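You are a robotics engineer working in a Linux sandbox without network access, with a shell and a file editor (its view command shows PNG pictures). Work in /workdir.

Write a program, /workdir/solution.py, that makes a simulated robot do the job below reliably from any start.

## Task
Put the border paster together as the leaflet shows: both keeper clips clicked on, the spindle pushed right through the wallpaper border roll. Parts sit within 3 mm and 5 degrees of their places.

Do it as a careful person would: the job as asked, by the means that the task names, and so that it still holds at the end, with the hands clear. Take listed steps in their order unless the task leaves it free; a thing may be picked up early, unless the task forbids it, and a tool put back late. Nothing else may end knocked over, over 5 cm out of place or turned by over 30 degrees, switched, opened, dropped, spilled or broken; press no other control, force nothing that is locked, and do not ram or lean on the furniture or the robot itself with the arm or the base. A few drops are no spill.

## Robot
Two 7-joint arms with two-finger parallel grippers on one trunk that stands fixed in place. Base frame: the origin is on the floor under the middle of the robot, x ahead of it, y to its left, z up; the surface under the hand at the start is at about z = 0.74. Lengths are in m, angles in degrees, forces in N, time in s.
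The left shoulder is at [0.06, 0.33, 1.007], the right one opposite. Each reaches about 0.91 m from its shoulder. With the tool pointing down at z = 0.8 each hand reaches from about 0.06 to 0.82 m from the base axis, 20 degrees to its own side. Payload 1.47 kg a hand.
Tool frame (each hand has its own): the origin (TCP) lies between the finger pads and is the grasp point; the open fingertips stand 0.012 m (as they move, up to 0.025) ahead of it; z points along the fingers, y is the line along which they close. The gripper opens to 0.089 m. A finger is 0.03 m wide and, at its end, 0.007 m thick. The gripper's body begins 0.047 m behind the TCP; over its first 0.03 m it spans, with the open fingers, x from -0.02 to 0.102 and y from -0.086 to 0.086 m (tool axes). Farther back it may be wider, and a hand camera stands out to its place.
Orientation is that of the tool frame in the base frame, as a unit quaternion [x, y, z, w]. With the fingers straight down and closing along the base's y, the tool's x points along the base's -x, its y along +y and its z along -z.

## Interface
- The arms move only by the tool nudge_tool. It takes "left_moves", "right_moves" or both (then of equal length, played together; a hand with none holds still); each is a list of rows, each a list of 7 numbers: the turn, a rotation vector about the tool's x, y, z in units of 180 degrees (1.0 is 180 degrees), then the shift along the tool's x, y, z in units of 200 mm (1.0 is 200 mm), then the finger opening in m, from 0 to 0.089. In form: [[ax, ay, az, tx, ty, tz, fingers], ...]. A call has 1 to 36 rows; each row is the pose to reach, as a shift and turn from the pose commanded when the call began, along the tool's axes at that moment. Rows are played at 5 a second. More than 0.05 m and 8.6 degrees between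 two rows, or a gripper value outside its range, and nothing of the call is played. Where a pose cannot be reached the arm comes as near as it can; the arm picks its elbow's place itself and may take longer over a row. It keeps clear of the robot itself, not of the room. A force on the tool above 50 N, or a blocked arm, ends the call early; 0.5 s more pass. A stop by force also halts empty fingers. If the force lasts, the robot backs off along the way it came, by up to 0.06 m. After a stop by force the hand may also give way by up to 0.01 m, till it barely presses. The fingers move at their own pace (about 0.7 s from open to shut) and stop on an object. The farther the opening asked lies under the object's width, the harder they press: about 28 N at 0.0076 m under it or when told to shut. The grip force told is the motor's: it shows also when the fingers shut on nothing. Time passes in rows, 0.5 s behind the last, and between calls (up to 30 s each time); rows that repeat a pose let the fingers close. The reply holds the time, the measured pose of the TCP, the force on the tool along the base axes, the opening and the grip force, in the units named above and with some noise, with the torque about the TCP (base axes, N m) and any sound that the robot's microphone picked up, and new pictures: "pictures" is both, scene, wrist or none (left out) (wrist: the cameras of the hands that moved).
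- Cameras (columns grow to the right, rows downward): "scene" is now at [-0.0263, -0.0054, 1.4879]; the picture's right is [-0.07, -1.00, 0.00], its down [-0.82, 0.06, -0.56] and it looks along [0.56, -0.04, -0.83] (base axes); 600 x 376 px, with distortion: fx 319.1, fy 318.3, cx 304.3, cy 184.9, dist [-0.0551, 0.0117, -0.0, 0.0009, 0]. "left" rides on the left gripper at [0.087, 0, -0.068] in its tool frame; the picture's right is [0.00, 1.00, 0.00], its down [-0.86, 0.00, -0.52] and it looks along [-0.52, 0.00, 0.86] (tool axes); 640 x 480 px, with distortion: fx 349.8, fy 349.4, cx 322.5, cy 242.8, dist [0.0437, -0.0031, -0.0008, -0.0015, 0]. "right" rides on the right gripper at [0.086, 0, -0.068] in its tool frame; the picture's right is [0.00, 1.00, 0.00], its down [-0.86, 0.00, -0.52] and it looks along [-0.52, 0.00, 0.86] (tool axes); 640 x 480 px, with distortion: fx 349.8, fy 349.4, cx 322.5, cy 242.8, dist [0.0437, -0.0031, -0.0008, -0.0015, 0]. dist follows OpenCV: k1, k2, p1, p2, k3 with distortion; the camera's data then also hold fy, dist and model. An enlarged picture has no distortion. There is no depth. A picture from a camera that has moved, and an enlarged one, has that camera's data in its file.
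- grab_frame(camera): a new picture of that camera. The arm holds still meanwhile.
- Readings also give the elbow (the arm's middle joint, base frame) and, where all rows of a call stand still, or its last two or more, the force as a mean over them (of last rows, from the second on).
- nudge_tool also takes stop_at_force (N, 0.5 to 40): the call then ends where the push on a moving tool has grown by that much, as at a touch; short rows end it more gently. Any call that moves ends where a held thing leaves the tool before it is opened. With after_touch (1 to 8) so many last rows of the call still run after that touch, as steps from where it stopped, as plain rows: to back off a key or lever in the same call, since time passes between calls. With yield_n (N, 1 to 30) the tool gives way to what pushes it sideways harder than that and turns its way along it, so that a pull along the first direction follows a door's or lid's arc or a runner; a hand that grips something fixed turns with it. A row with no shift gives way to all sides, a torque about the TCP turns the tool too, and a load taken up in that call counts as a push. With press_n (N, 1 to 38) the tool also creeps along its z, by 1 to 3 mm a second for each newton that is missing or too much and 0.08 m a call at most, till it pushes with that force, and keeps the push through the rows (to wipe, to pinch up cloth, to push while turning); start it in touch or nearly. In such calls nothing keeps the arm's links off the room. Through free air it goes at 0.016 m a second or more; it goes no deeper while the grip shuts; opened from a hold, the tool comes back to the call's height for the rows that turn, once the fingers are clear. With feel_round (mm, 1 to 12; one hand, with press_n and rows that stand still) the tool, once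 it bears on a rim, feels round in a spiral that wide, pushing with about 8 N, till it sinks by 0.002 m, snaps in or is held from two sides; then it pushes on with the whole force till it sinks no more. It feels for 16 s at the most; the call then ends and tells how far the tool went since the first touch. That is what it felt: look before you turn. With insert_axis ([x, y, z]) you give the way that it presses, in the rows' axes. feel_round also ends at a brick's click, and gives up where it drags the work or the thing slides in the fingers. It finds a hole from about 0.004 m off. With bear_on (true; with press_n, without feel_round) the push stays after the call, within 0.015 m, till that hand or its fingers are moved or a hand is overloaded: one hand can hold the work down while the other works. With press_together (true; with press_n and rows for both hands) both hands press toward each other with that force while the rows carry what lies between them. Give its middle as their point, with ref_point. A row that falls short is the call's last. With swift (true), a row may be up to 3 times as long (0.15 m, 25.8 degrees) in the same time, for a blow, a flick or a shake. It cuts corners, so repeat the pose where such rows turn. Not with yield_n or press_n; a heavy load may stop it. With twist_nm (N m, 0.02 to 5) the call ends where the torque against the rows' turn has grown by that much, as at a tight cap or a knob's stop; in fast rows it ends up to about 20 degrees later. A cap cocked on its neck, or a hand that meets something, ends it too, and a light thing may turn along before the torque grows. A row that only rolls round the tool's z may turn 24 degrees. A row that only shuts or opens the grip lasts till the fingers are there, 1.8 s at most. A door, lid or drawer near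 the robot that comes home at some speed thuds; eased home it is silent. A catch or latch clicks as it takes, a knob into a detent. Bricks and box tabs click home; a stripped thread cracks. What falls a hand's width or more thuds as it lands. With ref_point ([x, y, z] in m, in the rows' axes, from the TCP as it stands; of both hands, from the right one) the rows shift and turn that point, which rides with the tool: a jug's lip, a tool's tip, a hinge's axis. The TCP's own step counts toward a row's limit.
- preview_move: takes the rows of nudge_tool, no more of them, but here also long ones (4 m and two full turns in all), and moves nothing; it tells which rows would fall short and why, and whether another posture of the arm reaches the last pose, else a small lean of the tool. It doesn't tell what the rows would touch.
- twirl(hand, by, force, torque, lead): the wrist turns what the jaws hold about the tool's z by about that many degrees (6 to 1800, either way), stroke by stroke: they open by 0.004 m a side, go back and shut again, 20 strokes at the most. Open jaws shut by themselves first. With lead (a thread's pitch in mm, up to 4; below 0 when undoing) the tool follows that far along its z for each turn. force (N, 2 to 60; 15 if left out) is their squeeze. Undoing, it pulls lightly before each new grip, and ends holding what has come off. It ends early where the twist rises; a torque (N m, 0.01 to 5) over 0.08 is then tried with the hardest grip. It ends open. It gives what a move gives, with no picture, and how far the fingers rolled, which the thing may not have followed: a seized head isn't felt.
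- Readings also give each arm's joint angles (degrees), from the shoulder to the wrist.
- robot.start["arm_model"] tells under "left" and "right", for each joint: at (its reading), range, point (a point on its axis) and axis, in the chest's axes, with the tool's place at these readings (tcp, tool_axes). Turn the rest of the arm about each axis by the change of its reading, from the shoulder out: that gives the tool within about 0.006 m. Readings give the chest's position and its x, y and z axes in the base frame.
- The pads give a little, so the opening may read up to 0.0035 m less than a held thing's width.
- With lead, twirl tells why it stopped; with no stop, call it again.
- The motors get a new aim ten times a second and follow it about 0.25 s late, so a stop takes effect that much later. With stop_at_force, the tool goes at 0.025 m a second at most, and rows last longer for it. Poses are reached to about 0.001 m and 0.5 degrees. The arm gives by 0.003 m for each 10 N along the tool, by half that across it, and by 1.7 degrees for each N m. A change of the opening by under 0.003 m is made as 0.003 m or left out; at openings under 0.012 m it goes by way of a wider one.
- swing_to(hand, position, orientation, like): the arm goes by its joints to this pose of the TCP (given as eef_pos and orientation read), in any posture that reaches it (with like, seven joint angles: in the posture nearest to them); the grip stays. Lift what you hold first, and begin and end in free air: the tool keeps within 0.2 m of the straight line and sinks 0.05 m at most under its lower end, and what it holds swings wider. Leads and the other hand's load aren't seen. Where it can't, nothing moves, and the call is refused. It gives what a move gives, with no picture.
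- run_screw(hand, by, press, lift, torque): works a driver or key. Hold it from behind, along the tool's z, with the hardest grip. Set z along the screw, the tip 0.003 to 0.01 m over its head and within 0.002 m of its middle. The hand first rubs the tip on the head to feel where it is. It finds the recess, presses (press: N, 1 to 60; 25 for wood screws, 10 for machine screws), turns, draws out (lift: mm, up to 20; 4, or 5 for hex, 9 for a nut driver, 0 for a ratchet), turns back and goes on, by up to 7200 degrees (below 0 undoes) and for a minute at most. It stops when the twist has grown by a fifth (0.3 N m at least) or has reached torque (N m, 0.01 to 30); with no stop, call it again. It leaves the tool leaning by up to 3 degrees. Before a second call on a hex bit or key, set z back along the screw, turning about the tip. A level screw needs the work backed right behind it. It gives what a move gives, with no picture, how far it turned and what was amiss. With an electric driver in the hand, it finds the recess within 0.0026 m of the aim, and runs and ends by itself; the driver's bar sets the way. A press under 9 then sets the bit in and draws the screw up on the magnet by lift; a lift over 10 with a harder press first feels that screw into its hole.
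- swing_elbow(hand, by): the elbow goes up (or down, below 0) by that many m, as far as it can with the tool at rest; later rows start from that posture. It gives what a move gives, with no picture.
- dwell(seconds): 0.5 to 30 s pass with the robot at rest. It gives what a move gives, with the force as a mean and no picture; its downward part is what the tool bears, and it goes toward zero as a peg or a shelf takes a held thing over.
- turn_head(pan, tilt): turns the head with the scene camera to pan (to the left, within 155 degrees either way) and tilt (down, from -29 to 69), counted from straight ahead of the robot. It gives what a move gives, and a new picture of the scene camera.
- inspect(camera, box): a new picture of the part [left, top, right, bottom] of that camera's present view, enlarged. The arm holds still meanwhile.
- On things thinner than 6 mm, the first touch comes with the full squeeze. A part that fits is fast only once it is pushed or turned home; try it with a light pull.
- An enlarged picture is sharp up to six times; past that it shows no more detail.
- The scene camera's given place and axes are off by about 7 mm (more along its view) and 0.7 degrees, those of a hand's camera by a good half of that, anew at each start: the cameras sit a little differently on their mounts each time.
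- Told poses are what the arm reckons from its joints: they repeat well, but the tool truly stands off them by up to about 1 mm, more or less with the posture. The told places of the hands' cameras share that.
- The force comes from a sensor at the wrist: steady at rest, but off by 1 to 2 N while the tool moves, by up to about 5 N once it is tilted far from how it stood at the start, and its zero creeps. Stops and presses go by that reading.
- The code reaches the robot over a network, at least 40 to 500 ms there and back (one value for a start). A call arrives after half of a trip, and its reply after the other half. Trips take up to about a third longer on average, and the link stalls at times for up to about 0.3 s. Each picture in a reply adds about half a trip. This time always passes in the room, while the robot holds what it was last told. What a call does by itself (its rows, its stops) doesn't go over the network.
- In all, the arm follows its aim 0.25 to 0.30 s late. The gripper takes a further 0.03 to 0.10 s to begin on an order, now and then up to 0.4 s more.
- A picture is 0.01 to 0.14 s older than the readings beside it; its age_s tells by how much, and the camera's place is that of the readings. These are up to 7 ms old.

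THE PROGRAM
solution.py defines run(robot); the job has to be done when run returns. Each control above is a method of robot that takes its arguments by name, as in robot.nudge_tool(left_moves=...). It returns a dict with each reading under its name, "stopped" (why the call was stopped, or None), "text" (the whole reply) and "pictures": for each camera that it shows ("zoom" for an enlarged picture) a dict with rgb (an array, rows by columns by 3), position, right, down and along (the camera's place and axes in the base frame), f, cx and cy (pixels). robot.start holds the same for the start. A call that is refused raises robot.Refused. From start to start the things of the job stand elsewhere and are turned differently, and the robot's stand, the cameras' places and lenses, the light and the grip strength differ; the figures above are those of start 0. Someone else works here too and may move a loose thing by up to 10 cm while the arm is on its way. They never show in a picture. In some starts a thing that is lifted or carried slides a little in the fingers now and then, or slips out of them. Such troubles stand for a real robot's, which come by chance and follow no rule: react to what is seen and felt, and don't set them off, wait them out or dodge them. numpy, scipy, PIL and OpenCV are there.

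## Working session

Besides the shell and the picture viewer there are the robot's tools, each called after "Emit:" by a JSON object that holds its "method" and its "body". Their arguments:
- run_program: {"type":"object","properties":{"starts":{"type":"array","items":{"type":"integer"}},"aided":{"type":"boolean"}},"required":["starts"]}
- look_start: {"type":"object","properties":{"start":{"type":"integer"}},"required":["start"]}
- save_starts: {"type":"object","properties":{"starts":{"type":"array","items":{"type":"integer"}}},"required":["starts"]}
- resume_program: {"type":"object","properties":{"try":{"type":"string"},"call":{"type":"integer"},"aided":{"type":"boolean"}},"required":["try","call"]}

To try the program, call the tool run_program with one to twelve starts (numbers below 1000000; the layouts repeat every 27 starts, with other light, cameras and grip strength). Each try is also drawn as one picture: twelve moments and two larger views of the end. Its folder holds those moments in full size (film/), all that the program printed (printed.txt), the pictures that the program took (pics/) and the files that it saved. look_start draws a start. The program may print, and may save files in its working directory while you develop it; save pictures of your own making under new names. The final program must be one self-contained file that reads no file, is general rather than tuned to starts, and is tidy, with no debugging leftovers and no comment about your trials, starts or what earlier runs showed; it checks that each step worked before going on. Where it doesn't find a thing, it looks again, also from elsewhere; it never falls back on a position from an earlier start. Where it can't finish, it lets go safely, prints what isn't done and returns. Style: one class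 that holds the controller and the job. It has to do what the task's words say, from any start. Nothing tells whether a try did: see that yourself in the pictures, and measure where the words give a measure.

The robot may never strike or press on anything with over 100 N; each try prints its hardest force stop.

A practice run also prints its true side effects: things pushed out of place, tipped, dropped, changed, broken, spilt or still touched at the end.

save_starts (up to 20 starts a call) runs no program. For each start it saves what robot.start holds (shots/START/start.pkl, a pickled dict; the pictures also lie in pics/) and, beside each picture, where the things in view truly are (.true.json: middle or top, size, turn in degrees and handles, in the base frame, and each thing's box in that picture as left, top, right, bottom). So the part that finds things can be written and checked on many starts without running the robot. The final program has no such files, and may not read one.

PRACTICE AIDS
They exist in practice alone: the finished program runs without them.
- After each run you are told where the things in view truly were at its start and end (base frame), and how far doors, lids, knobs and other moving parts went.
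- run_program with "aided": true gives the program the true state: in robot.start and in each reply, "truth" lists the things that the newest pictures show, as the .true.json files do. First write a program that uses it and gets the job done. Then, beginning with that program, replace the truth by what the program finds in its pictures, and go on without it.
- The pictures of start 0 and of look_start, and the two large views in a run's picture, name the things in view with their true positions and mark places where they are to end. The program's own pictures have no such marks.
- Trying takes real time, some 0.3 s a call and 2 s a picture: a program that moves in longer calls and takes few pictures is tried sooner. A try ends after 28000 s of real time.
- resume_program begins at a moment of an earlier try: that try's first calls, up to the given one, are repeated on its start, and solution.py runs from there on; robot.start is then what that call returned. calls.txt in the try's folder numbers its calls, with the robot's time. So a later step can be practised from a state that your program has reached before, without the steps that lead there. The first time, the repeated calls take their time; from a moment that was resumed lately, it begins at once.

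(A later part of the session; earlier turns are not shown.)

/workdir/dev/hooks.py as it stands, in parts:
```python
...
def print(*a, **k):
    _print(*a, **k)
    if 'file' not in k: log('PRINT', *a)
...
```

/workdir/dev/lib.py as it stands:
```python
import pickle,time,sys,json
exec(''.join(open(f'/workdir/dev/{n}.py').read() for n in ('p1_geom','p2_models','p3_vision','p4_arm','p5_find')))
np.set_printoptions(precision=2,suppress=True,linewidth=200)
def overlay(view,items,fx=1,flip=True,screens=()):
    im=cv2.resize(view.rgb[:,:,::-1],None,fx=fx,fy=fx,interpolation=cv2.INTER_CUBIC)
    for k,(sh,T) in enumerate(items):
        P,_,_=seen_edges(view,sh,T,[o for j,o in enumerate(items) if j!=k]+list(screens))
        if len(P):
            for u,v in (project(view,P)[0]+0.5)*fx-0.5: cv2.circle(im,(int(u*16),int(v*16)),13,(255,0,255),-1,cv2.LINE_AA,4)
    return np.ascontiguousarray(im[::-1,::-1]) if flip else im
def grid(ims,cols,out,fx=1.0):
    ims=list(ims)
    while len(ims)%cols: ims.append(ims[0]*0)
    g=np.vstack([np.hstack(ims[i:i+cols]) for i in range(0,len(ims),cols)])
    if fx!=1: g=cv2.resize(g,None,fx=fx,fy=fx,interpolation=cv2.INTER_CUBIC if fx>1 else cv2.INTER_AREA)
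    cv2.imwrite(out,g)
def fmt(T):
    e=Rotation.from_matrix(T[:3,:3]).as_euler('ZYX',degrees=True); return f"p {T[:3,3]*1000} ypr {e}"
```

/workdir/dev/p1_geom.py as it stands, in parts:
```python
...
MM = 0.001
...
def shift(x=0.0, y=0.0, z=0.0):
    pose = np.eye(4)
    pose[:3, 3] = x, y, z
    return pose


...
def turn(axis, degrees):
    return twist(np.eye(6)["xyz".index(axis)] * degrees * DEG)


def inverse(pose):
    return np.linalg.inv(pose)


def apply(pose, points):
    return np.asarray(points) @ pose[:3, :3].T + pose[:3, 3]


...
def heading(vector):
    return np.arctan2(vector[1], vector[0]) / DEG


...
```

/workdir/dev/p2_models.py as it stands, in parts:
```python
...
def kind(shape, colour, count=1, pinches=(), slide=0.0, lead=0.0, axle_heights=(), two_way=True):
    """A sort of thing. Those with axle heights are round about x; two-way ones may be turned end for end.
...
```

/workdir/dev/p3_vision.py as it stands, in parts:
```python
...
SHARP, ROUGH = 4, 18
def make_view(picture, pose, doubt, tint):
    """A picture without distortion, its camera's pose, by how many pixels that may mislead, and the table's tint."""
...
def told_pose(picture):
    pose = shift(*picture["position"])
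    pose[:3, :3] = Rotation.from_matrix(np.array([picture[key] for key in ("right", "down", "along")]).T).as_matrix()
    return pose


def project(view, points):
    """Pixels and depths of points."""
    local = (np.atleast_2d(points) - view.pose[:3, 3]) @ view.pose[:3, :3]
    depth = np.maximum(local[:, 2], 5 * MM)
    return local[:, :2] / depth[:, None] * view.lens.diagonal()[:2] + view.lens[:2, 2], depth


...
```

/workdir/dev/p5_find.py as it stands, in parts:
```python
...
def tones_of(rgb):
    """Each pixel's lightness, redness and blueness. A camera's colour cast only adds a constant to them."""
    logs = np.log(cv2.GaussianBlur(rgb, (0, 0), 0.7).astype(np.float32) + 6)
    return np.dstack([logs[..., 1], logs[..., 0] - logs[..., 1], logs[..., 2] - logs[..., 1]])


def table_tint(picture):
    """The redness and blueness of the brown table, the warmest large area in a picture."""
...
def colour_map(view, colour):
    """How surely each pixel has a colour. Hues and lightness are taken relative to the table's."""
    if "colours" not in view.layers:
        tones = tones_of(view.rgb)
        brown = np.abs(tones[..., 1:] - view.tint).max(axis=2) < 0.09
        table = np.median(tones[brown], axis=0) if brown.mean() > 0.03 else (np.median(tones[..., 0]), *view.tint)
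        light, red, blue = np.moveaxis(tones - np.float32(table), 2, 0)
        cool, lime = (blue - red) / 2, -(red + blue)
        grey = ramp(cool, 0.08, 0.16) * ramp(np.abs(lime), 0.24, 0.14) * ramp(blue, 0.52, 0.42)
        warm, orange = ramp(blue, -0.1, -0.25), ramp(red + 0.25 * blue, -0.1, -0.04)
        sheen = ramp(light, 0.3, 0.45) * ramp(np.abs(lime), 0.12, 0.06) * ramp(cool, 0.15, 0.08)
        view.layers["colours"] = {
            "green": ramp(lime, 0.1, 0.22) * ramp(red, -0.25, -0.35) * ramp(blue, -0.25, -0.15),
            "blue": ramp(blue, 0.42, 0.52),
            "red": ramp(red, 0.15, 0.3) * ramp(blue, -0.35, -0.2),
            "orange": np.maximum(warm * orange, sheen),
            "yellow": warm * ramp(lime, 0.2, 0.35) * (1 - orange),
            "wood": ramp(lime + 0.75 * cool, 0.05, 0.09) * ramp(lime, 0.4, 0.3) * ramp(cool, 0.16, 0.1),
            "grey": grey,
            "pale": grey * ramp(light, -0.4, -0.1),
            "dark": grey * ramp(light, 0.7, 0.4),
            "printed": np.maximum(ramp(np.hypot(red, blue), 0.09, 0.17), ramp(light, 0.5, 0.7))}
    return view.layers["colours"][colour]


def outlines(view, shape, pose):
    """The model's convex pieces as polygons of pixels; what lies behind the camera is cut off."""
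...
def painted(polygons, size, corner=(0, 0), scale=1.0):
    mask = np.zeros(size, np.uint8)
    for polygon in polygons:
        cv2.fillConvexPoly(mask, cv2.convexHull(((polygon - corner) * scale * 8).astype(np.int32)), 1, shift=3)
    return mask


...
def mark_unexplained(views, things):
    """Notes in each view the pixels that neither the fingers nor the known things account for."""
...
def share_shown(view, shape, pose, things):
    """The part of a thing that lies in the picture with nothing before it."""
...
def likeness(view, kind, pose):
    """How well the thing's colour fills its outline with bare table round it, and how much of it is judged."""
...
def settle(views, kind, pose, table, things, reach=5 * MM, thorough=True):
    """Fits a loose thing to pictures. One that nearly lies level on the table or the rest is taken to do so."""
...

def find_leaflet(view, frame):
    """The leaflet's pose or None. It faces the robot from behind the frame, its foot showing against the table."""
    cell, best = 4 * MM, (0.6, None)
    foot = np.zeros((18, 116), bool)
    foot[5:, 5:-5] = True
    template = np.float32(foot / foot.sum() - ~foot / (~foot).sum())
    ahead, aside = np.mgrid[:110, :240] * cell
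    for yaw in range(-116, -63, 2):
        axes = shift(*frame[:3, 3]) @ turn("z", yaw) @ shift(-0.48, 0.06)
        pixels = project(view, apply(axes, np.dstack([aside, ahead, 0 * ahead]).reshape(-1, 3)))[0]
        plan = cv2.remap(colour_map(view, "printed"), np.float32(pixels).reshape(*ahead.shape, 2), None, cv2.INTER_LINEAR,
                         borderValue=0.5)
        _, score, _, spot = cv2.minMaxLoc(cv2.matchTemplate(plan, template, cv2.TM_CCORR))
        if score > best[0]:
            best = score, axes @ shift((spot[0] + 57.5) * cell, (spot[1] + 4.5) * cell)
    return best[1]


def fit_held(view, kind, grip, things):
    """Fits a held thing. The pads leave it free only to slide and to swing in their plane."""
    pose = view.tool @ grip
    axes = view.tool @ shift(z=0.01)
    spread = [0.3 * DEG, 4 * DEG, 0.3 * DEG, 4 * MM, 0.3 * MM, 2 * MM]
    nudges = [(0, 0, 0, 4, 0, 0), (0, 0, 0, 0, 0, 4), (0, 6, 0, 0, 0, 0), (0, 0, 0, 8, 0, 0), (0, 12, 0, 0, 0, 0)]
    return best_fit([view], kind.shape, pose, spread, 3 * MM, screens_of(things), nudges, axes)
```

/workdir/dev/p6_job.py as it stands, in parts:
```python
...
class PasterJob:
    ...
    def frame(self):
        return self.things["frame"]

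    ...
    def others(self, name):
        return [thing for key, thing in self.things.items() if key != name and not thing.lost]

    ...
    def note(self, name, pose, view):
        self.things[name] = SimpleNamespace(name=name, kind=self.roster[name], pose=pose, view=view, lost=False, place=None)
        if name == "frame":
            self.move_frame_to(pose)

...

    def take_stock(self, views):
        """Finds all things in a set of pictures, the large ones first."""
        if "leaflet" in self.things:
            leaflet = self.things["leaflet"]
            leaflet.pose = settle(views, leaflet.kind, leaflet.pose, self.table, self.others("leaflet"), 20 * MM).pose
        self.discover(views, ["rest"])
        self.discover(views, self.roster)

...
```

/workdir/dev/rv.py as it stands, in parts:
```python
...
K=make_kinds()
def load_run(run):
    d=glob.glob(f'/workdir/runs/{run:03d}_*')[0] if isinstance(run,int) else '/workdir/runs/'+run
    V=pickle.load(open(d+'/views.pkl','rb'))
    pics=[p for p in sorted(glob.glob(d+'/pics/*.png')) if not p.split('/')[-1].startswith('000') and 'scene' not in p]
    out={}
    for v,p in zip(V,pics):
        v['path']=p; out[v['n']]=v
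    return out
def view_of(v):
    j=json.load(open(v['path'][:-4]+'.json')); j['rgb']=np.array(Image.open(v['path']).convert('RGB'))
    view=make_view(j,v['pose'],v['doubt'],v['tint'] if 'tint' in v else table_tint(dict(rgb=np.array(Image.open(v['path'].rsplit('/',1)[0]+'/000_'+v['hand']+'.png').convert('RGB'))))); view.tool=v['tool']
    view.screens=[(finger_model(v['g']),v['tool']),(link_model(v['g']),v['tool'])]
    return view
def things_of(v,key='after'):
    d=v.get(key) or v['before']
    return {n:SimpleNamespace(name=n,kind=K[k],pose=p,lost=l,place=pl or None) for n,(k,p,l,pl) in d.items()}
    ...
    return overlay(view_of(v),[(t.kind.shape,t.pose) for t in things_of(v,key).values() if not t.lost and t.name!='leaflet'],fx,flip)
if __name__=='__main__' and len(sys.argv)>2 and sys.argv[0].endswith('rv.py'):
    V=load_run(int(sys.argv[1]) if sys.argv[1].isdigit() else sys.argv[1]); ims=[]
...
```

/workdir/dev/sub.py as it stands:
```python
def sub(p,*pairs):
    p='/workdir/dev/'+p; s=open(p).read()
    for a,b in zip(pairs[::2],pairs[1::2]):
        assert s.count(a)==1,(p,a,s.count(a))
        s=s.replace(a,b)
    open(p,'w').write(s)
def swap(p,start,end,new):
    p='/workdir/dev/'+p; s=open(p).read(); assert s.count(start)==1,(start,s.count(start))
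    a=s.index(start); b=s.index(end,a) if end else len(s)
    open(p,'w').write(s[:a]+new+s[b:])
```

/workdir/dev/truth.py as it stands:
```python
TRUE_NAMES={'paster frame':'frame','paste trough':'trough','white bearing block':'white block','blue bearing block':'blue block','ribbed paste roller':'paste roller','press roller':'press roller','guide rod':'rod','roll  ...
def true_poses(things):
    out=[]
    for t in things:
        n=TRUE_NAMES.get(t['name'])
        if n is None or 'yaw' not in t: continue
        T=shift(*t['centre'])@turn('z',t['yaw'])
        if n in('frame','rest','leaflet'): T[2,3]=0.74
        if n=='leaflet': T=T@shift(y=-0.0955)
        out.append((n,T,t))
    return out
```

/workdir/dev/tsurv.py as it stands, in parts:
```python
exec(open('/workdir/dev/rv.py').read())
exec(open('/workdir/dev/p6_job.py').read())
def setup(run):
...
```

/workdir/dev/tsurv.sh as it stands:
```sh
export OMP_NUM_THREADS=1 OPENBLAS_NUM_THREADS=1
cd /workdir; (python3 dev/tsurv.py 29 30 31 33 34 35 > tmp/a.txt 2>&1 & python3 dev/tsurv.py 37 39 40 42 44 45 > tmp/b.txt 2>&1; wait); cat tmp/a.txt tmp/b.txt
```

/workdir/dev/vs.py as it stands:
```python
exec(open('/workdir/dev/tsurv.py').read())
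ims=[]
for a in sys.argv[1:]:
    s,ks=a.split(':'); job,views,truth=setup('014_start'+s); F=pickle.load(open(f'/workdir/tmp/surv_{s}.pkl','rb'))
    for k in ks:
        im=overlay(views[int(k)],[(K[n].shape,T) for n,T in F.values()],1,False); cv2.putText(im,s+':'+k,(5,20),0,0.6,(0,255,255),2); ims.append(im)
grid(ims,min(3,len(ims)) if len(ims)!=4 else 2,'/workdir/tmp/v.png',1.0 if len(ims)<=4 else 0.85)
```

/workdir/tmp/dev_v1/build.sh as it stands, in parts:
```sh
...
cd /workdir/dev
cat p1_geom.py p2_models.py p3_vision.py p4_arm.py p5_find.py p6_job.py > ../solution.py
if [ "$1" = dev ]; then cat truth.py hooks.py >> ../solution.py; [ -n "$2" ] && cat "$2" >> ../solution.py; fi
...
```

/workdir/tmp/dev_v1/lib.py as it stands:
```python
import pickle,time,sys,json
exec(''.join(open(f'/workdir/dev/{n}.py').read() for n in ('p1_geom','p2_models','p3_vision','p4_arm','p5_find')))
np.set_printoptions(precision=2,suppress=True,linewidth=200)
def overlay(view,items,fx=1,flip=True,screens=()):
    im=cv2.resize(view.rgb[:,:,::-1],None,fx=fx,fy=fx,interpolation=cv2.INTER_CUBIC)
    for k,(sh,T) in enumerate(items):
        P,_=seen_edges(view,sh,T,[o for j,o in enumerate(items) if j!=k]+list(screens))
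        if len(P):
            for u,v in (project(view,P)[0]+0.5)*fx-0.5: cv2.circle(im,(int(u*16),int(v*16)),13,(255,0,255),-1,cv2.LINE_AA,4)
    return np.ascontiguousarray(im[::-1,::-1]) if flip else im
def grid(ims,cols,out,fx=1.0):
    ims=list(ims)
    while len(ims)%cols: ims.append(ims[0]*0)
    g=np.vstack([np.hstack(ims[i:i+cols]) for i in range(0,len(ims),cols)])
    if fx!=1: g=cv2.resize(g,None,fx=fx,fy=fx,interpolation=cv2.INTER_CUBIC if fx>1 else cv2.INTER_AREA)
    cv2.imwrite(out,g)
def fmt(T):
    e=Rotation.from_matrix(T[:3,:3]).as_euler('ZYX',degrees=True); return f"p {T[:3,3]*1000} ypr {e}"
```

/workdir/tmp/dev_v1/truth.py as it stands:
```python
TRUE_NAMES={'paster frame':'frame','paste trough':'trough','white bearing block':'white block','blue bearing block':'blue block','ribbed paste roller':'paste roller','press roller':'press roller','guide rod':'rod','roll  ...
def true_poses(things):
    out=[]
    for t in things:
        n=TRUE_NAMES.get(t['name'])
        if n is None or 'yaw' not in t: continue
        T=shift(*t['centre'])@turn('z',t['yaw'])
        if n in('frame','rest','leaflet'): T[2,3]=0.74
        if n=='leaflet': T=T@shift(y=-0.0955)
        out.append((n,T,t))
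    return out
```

```bash
cd /workdir && cat > tmp/e.py <<'E'
exec(open('dev/sub.py').read())
swap('p5_find.py','def find_leaflet','def fit_held','''def find_leaflet(views, frame):
    """The leaflet's pose or None. It faces the robot from behind the frame, its white foot on the brown table."""
    cell, best = 4 * MM, (0.25, None)
    foot = np.zeros((16, 114), np.uint8)
    foot[4:, 4:-4] = 1
    rim = foot - cv2.erode(foot, np.ones((7, 7)))
    template = np.float32(rim / rim.sum() - (1 - foot) / (1 - foot).sum())
    ahead, aside = np.mgrid[:110, :240] * cell
    pictures = [np.dstack([colour_map(view, "whiteness") * view.free, view.free]).astype(np.float32) for view in views]
    for yaw in np.arange(-116, -63, 1.5):
        axes = shift(*frame[:3, 3]) @ turn("z", yaw) @ shift(-0.48, 0.06)
        points = apply(axes, np.dstack([aside, ahead, 0 * ahead]).reshape(-1, 3))
        plan = sum(cv2.remap(picture, np.float32(project(view, points)[0]).reshape(110, 240, 2), None, cv2.INTER_LINEAR)
                   for view, picture in zip(views, pictures))
        _, score, _, spot = cv2.minMaxLoc(cv2.matchTemplate(plan[..., 0] / (plan[..., 1] + 0.01), template, cv2.TM_CCORR))
        if score > best[0]:
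            best = score, axes @ shift((spot[0] + 56.5) * cell, (spot[1] + 3.5) * cell)
    find_leaflet.score = best[0]
    return best[1]


''')
sub('p5_find.py','''            "grey": grey,
''','''            "grey": grey,
            "whiteness": np.clip(light + blue + cool, -0.2, 1),
''')
E
python3 tmp/e.py; cat > tmp/m.py <<'E'
exec(open('/workdir/dev/tsurv.py').read())
def scene(p):
    j=json.load(open(p[:-4]+'.json')); j['rgb']=np.array(Image.open(p).convert('RGB'))
    return make_view(j,told_pose(j),ROUGH,table_tint(j))
for s in (29,30,31,33,34,35,37,39,40,42,44,45):
    view=scene(sorted(glob.glob(f'runs/014_start{s}/pics/*scene.png'))[1])
    job,views,truth=setup(f'014_start{s}'); L=[T for n,T,_ in truth if n=='leaflet'][0]
    def e(T): return (None,) if T is None else ((inverse(L)@T)[:2,3].round(3)*1000, round(heading((inverse(L)@T)[:,0]),1), round(find_leaflet.score,2))
    mark_unexplained(views+[view],[job.frame]); t0=time.time()
    print(s,*e(find_leaflet([view],job.frame.pose)),'|',*e(find_leaflet(views,job.frame.pose)),round(time.time()-t0,1))
E
python3 tmp/m.py
```

```text
29 [-28.  24.] -1.5 0.84 | [-2. -1.] 0.0 0.91 0.3
30 [-11.  -1.] 0.5 0.87 | [-3. -1.] 0.5 0.88 0.3
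31 [-7. -1.] 0.5 0.82 | [ 1. -1.] 0.5 0.9 0.3
33 [ 24. -13.] -0.0 0.44 | [-0.  3.] -0.0 0.6 0.3
34 [-9. 13.] 0.5 0.79 | [0. 1.] -1.0 0.88 0.3
35 [ 8. -9.] -0.5 0.61 | [-0. -1.] -0.5 0.75 0.3
37 [-0.  3.] -0.5 0.62 | [-4. -1.] -0.5 0.74 0.3
39 [-9. 13.] -1.5 0.63 | [ 2. -1.] -0.0 0.85 0.3
40 [-20.  29.] 0.0 0.57 | [-0.  1.] 0.0 0.7 0.3
42 [-11.  -6.] 1.5 0.5 | [ 2. -0.] 0.0 0.71 0.3
44 [-0.  4.] -1.5 0.63 | [2. 0.] -0.0 0.97 0.3
45 [-1.  8.] 0.0 0.37 | [ 3. -0.] 0.0 0.57 0.2
```

```bash
cd /workdir && cat > tmp/e.py <<'E'
exec(open('dev/sub.py').read())
sub('p5_find.py','    find_leaflet.score = best[0]\n','','cell, best = 4 * MM, (0.25, None)','cell, best = 4 * MM, (0.22, None)')
sub('p6_job.py','''        if "leaflet" in self.things:
            leaflet = self.things["leaflet"]
            leaflet.pose = settle(views, leaflet.kind, leaflet.pose, self.table, self.others("leaflet"), 20 * MM).pose
''','''        self.note_leaflet(views, 0)
''','''    def take_stock(self''','''    def note_leaflet(self, views, margin):
        mark_unexplained(views, [self.frame])
        pose = find_leaflet(views, self.frame.pose)
        if pose is not None:
            self.note("leaflet", pose @ shift(y=-margin), views[0])

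    def take_stock(self''')
E
python3 tmp/e.py; bash dev/tsurv.sh
```

```text
Traceback (most recent call last):
  File "/workdir/dev/tsurv.py", line 1, in <module>
    exec(open('/workdir/dev/rv.py').read())
    ~~~~^^^^^^^^^^^^^^^^^^^^^^^^^^^^^^^^^^^
  File "<string>", line 26, in <module>
  File "<string>", line 8, in load_run
IndexError: list index out of range
Traceback (most recent call last):
  File "/workdir/dev/tsurv.py", line 1, in <module>
    exec(open('/workdir/dev/rv.py').read())
    ~~~~^^^^^^^^^^^^^^^^^^^^^^^^^^^^^^^^^^^
  File "<string>", line 26, in <module>
  File "<string>", line 8, in load_run
IndexError: list index out of range
```

```bash
cd /workdir && sed -i "s#sys.argv\[0\].endswith('rv.py')#sys.argv[0].endswith('/rv.py')#" dev/rv.py; bash dev/tsurv.sh
```

```text
29 75s
30 66s MISSING white block 2
31 39s paste roller[412, -944, 0]/-72 blue block 2[8, 0, -1]/-87
33 71s leaflet[3, 1, 0]/0
34 58s white block 2[0, -6, 0]/-35
35 50s MISSING clip 2 MISSING blue block 2
37 65s leaflet[-1, 4, 0]/-0 MISSING blue block 2
39 83s
40 67s
42 53s
44 68s paste roller[3, 4, 10]/-0
45 80s leaflet[0, -3, 1]/0
```

```bash
cd /workdir && python3 dev/vs.py 31:13 34:3 35:35 37:25 44:1 31:5 && echo ok
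```

```text
ok
```

View /workdir/tmp/v.png

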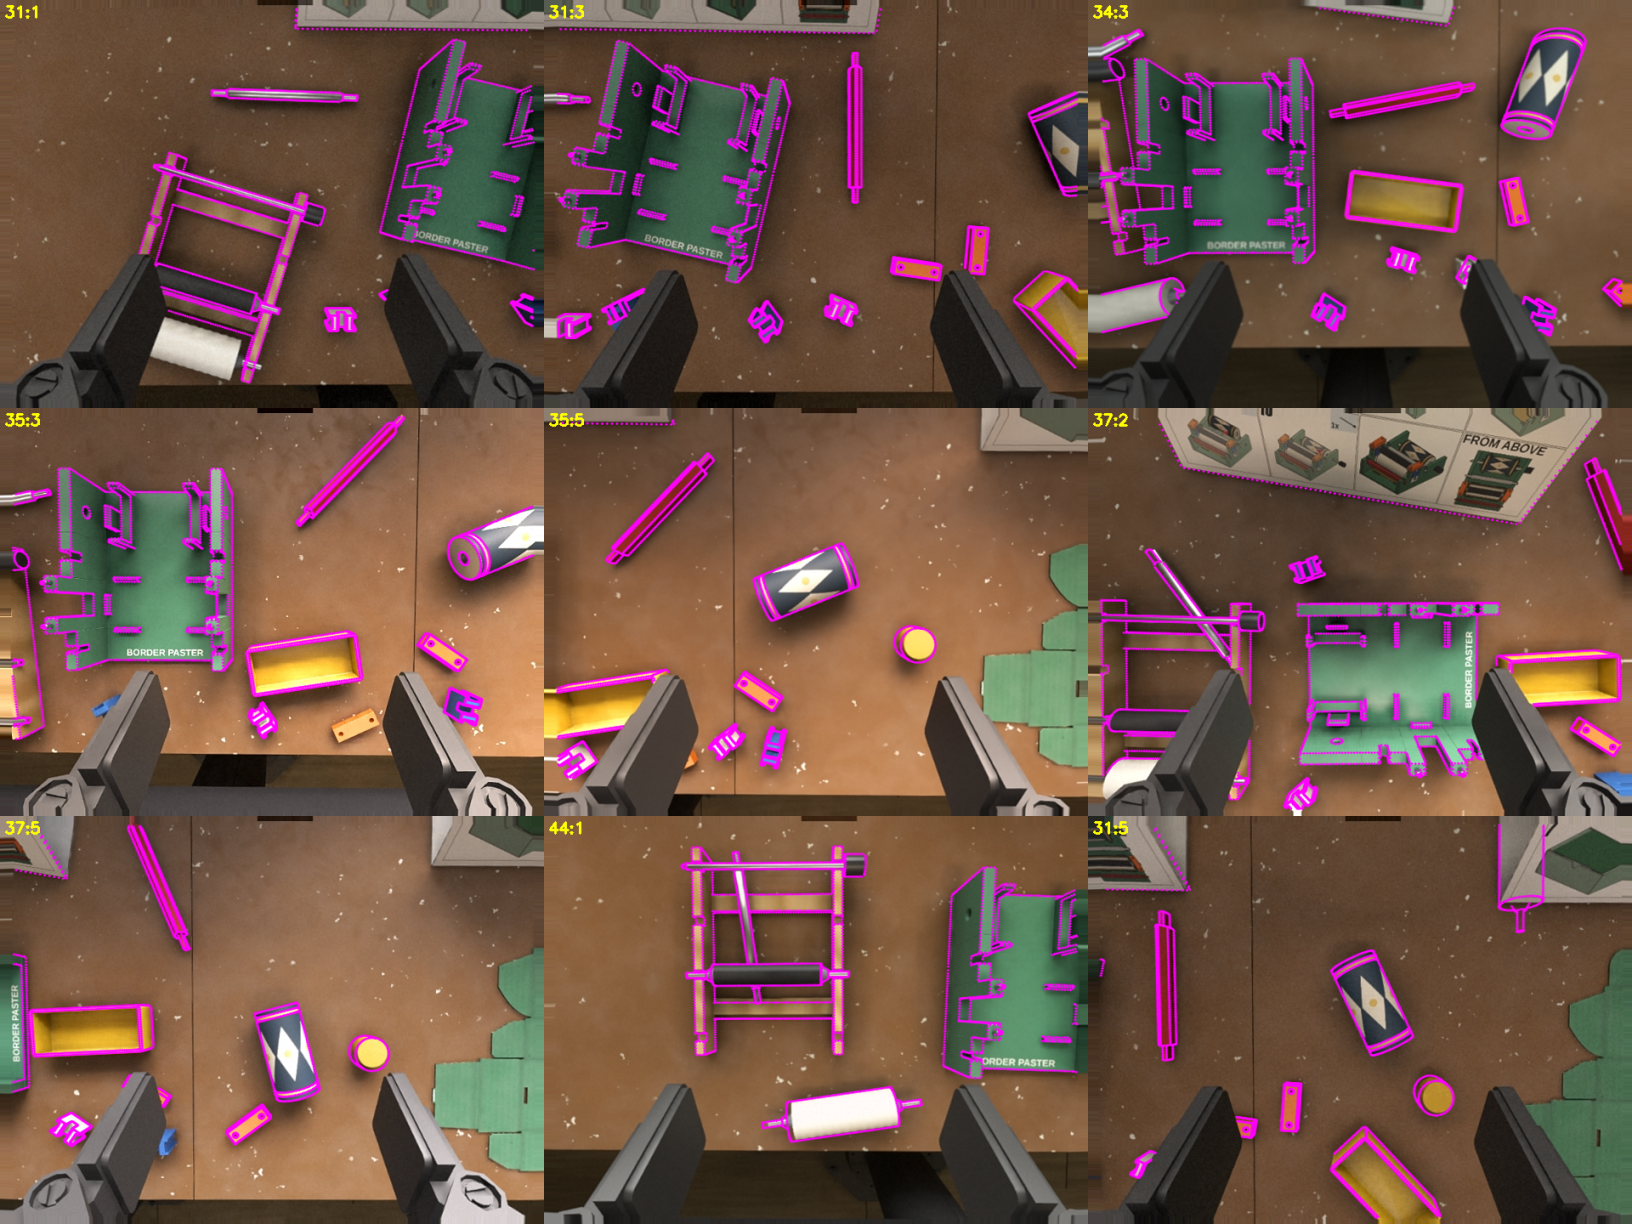

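```bash
cd /workdir && cat > dev/ccheck.py <<'E'
exec(open('/workdir/dev/tsurv.py').read())
R={}
for d in sorted(glob.glob('/workdir/runs/014_*'))+sorted(glob.glob('/workdir/runs/013_*')):
    V=list(load_run(d.split('/')[-1]).values()); V=[v for v in V if v['doubt']==SHARP]
    if '013' in d: V=[v for v in V if not v['held']][:14]
    for v in V:
        view=view_of(v); tp=[SimpleNamespace(name=n,kind=K[n],pose=T) for n,T,_ in true_poses(v['truth'])]
        for t in tp:
            o=[x for x in tp if x is not t]
            if t.name=='leaflet' or share_shown(view,t.kind.shape,t.pose,o)<0.6: continue
            mark_unexplained([view],o); c,j=likeness(view,t.kind,t.pose)
            if j>0.5:
                m=cv2.erode(painted(outlines(view,t.kind.shape,t.pose),view.free.shape),np.ones((5,5)))>0
                tones=tones_of(view.rgb); brown=np.abs(tones[...,1:]-view.tint).max(axis=2)<0.09
                R.setdefault(t.name,[]).append((c,d[-7:],v['n'],np.median(tones[m&view.free],0)-np.median(tones[brown],axis=0),np.median(view.rgb[m&view.free],0)))
for n,r in R.items():
    r.sort(key=lambda x:x[0]); print(n,len(r),np.percentile([x[0] for x in r],[0,3,10,50]))
    for x in r[:5]:
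        if x[0]<0.5: print('    ',round(float(x[0]),2),*x[1:])
E
python3 dev/ccheck.py 2>&1 | grep -v Warn
```

```text
paste roller 27 [0.62 0.66 0.72 0.91]
press roller 38 [0.67 0.72 0.75 0.84]
rod 45 [0.49 0.57 0.71 0.81]
     0.49 start45 27 [ 0.26 -0.23  0.26] [157. 155. 149.]
rest 28 [0.6  0.6  0.64 0.72]
frame 62 [0.57 0.65 0.77 0.87]
blue block 94 [0.55 0.59 0.66 0.77]
white block 102 [0.41 0.64 0.69 0.88]
     0.41 start45 31 [ 0.06 -0.18  0.15] [107.  96.  79.]
spindle 47 [0.56 0.64 0.67 0.81]
trough 69 [-0.01  0.02  0.06  0.68]
     -0.01 _start0 75 [ 0.24 -0.02 -0.79] [143. 107.  27.]
     0.01 _start5 49 [ 0.33 -0.07 -0.51] [134. 103.  44.]
     0.02 _start0 94 [ 0.41 -0.06 -0.78] [189. 154.  43.]
     0.02 _start5 67 [ 0.15 -0.06 -0.77] [117.  90.  24.]
     0.02 _start0 56 [ 0.39 -0.03 -0.85] [155. 122.  36.]
clip 76 [0.11 0.48 0.63 0.82]
     0.11 start35 33 [ 0.62 -0.11 -0.16] [254. 203. 121.]
     0.24 start35 33 [ 0.54 -0.02 -0.32] [255. 186.  95.]
     0.48 start37 36 [ 0.47  0.1  -0.24] [254. 171.  99.]
     0.49 start39 38 [ 0.59  0.09 -0.2 ] [240. 174. 103.]
wiper 62 [0.25 0.4  0.65 0.86]
     0.25 start33 26 [-0.46  0.63 -0.32] [135.  58.  25.]
     0.35 start33 31 [-0.55  0.81  0.01] [172.  56.  37.]
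     0.41 start33 24 [-0.13  0.79  0.14] [228.  75.  63.]
roll 38 [0.59 0.67 0.71 0.87]
```

```bash
cd /workdir && awk '/STEP clip/{p=1} /STEP wiper/{p=0} p' runs/013_start0/log.txt | cut -c1-210 | sed 's/, /,/g' | head -24; awk '/STEP clip/{p=1} /STEP wiper/{p=0} p' runs/013_start5/log.txt | cut -c1-190| sed 's/, /,/g' | head -16;  awk '/STEP spindle/{p=1} p' runs/013_start0/log.txt | cut -c1-170 | sed 's/, /,/g' | head -22
```

```text
[358] STEP clip 1 #194
[364]   #197 discover clip 1 new pot? unfound []
[370]   took right cost 1.9 tilt 0 gaps 24/8 g 17.9 F 27.2 q [-15,10,0,143,0,27,2]
[377]   #204 held 0.99/160 slid [-0.0,2.0,0.6] off [-0.3,-0.8,19.2,-0.4,-0.0,-0.2] lag [-0.6,-0.4,-0.3]
[379]    #205 feel 6 stop short 9.6 [-0.1,0.5,-0.1]
[379]    #206 stop stopped in row 12 (right hand): it sank and bears again,or is held from two sides; the co [1.0,1.2,-0.8]
[379]    #206 heard: snap
[388]    #206 ROUND ['the right tool went since the first touch: [-0.0021,-0.0025,-0.0013]','heard: snap','stopped in row 12 (right hand): it sank and bears again,or is held from two sides; the commanded p
[388]   #207 held 0.96/160 slid [-0.2,-0.0,0.3] frame [1.2,-0.7,-0.1,-0.0,-0.0,0.6] off [-0.0,-0.9,0.3,-0.2,1.2,-0.3] lag [0.0,0.0,0.0]
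[391]   #211 fitted 0.98/228 [0.1,-0.8,0.8,-0.2,0.1,-0.2] true [1,0,0]
[391] STEP clip 2 #211
[407]   took right cost 2.1 tilt 15 gaps 24/8 g 17.9 F 27.4 q [7,-2,0,156,-3,41,-5]
[412]   #221 held 0.98/156 slid [0.2,0.3,-0.6] frame [0.1,-1.2,0.1,-0.1,0.0,0.1] off [-1.3,-0.6,21.6,0.4,0.0,-0.2] lag [1.5,-0.2,0.0]
[414]    #222 feel 6 stop short 9.2 [1.1,2.5,-0.8]
[432]    #223 ROUND ['the right tool went since the first touch: [0.0012,0.0011,-0.0004]'] [-8.3,-5.2,8.7]
[432]   #224 held 0.99/157 slid [-0.2,0.1,-0.1] off [0.0,-0.8,0.9,2.0,1.5,1.5] lag [0.0,0.0,0.0]
[434]    #225 feel 5 ran short 5.7 [-4.2,-2.3,-1.3]
[439] PRINT Setback: the arm did not get to its pose.
[439] STEP clip 2 #228
[448]   #232 observe clip 2 [-1,0,2] moved
[455]   #235 observe clip 2 [0,0,2] moved
[462]   took right cost 1.9 tilt 1 gaps 24/8 g 17.9 F 28.1 q [30,3,0,131,0,47,28]
[464]   #241 held 0.94/160 slid [-0.5,0.2,1.7] off [0.1,-0.1,22.5,-1.9,-0.1,0.1] lag [-0.3,-0.2,0.6]
[467]    #242 feel 6 stop short 3.7 [-0.1,0.0,0.9]
[365] STEP clip 1 #171
[383]   took left cost 1.9 tilt 0 gaps 24/8 g 18.0 F 27.7 q [57,31,0,110,0,40,-77]
[388]   #181 held 0.97/188 slid [0.2,0.6,-0.6] frame [-0.1,0.7,0.2,-0.0,0.0,-0.0] off [-0.3,0.1,21.3,-0.9,0.1,0.2] lag [-0.1,0.7,0.1]
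[392]    #182 feel 6 stop short 2.1 [0.1,-0.1,0.8]
[392]    #183 heard: snap
[394]    #183 feel 28 ran short 11.4 [-7.4,6.2,22.5]
[396]   #185 held 0.97/188 slid [0.0,-0.1,-0.3] off [-0.1,0.2,-0.8,-0.4,0.1,0.0] lag [-0.2,-0.8,0.0]
[401]   #189 fitted 0.98/226 [-0.0,0.8,0.8,-0.0,0.3,0.3] true [1,1,2]
[401] STEP clip 2 #189
[420]   took left cost 1.9 tilt 0 gaps 24/8 g 18.0 F 28.1 q [62,59,0,59,0,62,149]
[425]   #199 held 0.97/159 slid [-0.3,0.0,-0.1] frame [-0.2,-0.6,-0.7,-0.0,0.0,0.0] off [0.3,0.6,22.7,-0.1,-0.2,0.1] lag [0.2,0.4,-0.1]
[428]    #200 feel 6 stop short 9.2 [0.1,0.1,0.1]
[428]    #201 stop stopped in row 12 (left hand): it sank and bears again,or is held from two sides; the com [0.8,-0.6,-0.7]
[428]    #201 heard: snap
[438]    #201 ROUND ['the left tool went since the first touch: [-0.0013,0.0001,-0.0014]','heard: snap','stopped in row 12 (left hand): it sank and bears again,or is held from two sides
[438]   #202 held 0.91/161 slid [-0.1,-0.2,-0.5] off [-0.0,0.2,-0.2,-0.6,-2.2,-0.1] lag [0.0,0.0,0.0]
[603] STEP spindle #321
[613]   #326 observe spindle [0,-1,-2] moved
[620]   took right cost 2.9 tilt 1 gaps 24/8 g 21.6 F 28.1 q [55,31,0,106,1,42,-48]
[628]   #334 held 0.86/112 slid [0.8,-0.0,-0.9] off [190.9,-0.2,38.9,0.2,-0.9,0.1] lag [-0.5,-0.1,0.4]
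[630]   #336 held 0.88/112 slid [0.1,-0.1,-1.0] off [191.8,-0.1,-1.9,0.1,-1.0,0.1] lag [-0.3,-0.0,-0.3]
[641]    #338 feel 5 stop short 69.0 [0.4,2.3,-3.6]
[641]   #339 held 0.85/110 slid [0.1,-0.2,-0.5] off [67.9,-0.6,-1.7,0.2,-0.4,-0.0] lag [0.1,-0.7,-1.2]
[645]    #341 feel 5 stop short 66.2 [1.3,2.2,-4.4]
[645]   #342 held 0.87/106 slid [0.1,-0.2,-0.4] off [65.2,-0.5,-1.9,0.1,-0.5,0.0] lag [-0.0,-0.5,-1.3]
[647]    #343 feel 8 ran short 2.9 [-0.5,0.4,-2.5]
[649]    #344 feel 5 stop short 61.5 [1.0,2.3,-4.0]
[649]   #345 held 0.87/102 slid [0.1,-0.0,-1.3] off [60.6,-0.3,-2.1,0.2,-0.1,0.0] lag [0.0,-0.4,-1.9]
[651]    #346 feel 8 ran short 2.7 [0.1,-0.2,-3.3]
[656]    #347 feel 5 stop short 23.7 [0.9,1.5,-5.8]
[656]   #348 held 0.68/62 slid [0.1,-0.2,0.6] off [22.7,-0.0,-3.9,-0.3,-0.8,-0.3] lag [0.1,0.1,-2.8]
[658]    #349 feel 8 ran short 2.3 [-0.2,3.3,-5.5]
[659]    #350 feel 5 stop short 28.2 [-0.6,1.7,-4.3]
[659]   #351 held 0.74/76 slid [0.2,-0.0,-0.8] off [27.3,-0.1,0.2,0.2,1.6,0.2] lag [-0.1,-0.0,-2.6]
[661]    #352 feel 8 ran short 2.8 [-1.0,0.9,-5.5]
[664]    #353 feel 5 stop short 23.2 [0.2,1.2,-5.2]
[664]   #354 held 0.70/54 slid [0.2,-0.2,0.9] off [22.2,0.2,-4.1,0.0,-1.5,-0.1] lag [-0.1,0.9,-2.1]
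[667]    #356 feel 5 stop short 27.3 [0.3,1.6,-2.7]
```

```bash
cd /workdir && cat > tmp/m.py <<'E'
exec(open('/workdir/dev/rv.py').read())
V=load_run('013_start0'); ims=[]
for n in (334,336,339,348):
    v=V[n]; view=view_of(v); T=things_of(v)
    a=cv2.resize(view.rgb[:,220:420,::-1],None,fx=2,fy=2,interpolation=cv2.INTER_CUBIC); b=overlay(view,[(t.kind.shape,t.pose) for t in T.values() if t.name in('spindle','frame','roll')],2,False)[:,440:840]
    ims.append(b if n>336 else a)
    tr=[t for t in v['truth'] if t['name']=='roll spindle']; print(n,tr and (tr[0]['centre'],tr[0].get('tilt')), fmt(T['spindle'].pose))
grid(ims,4,'tmp/v.png')
E
python3 tmp/m.py
```

```text
334 ([0.55, -0.226, 0.824], 6) p [ 550.31 -226.87  824.55] ypr [-88.56  -0.92   0.22]
336 ([0.551, -0.227, 0.785], 5) p [ 550.43 -227.8   783.77] ypr [-88.58  -1.03   0.14]
339 ([0.547, -0.103, 0.785], 5) p [ 546.93 -104.01  783.89] ypr [-88.66  -0.42   0.15]
348 ([0.547, -0.058, 0.784], 6) p [546.68 -58.48 781.61] ypr [-88.75  -0.83  -0.24]
```

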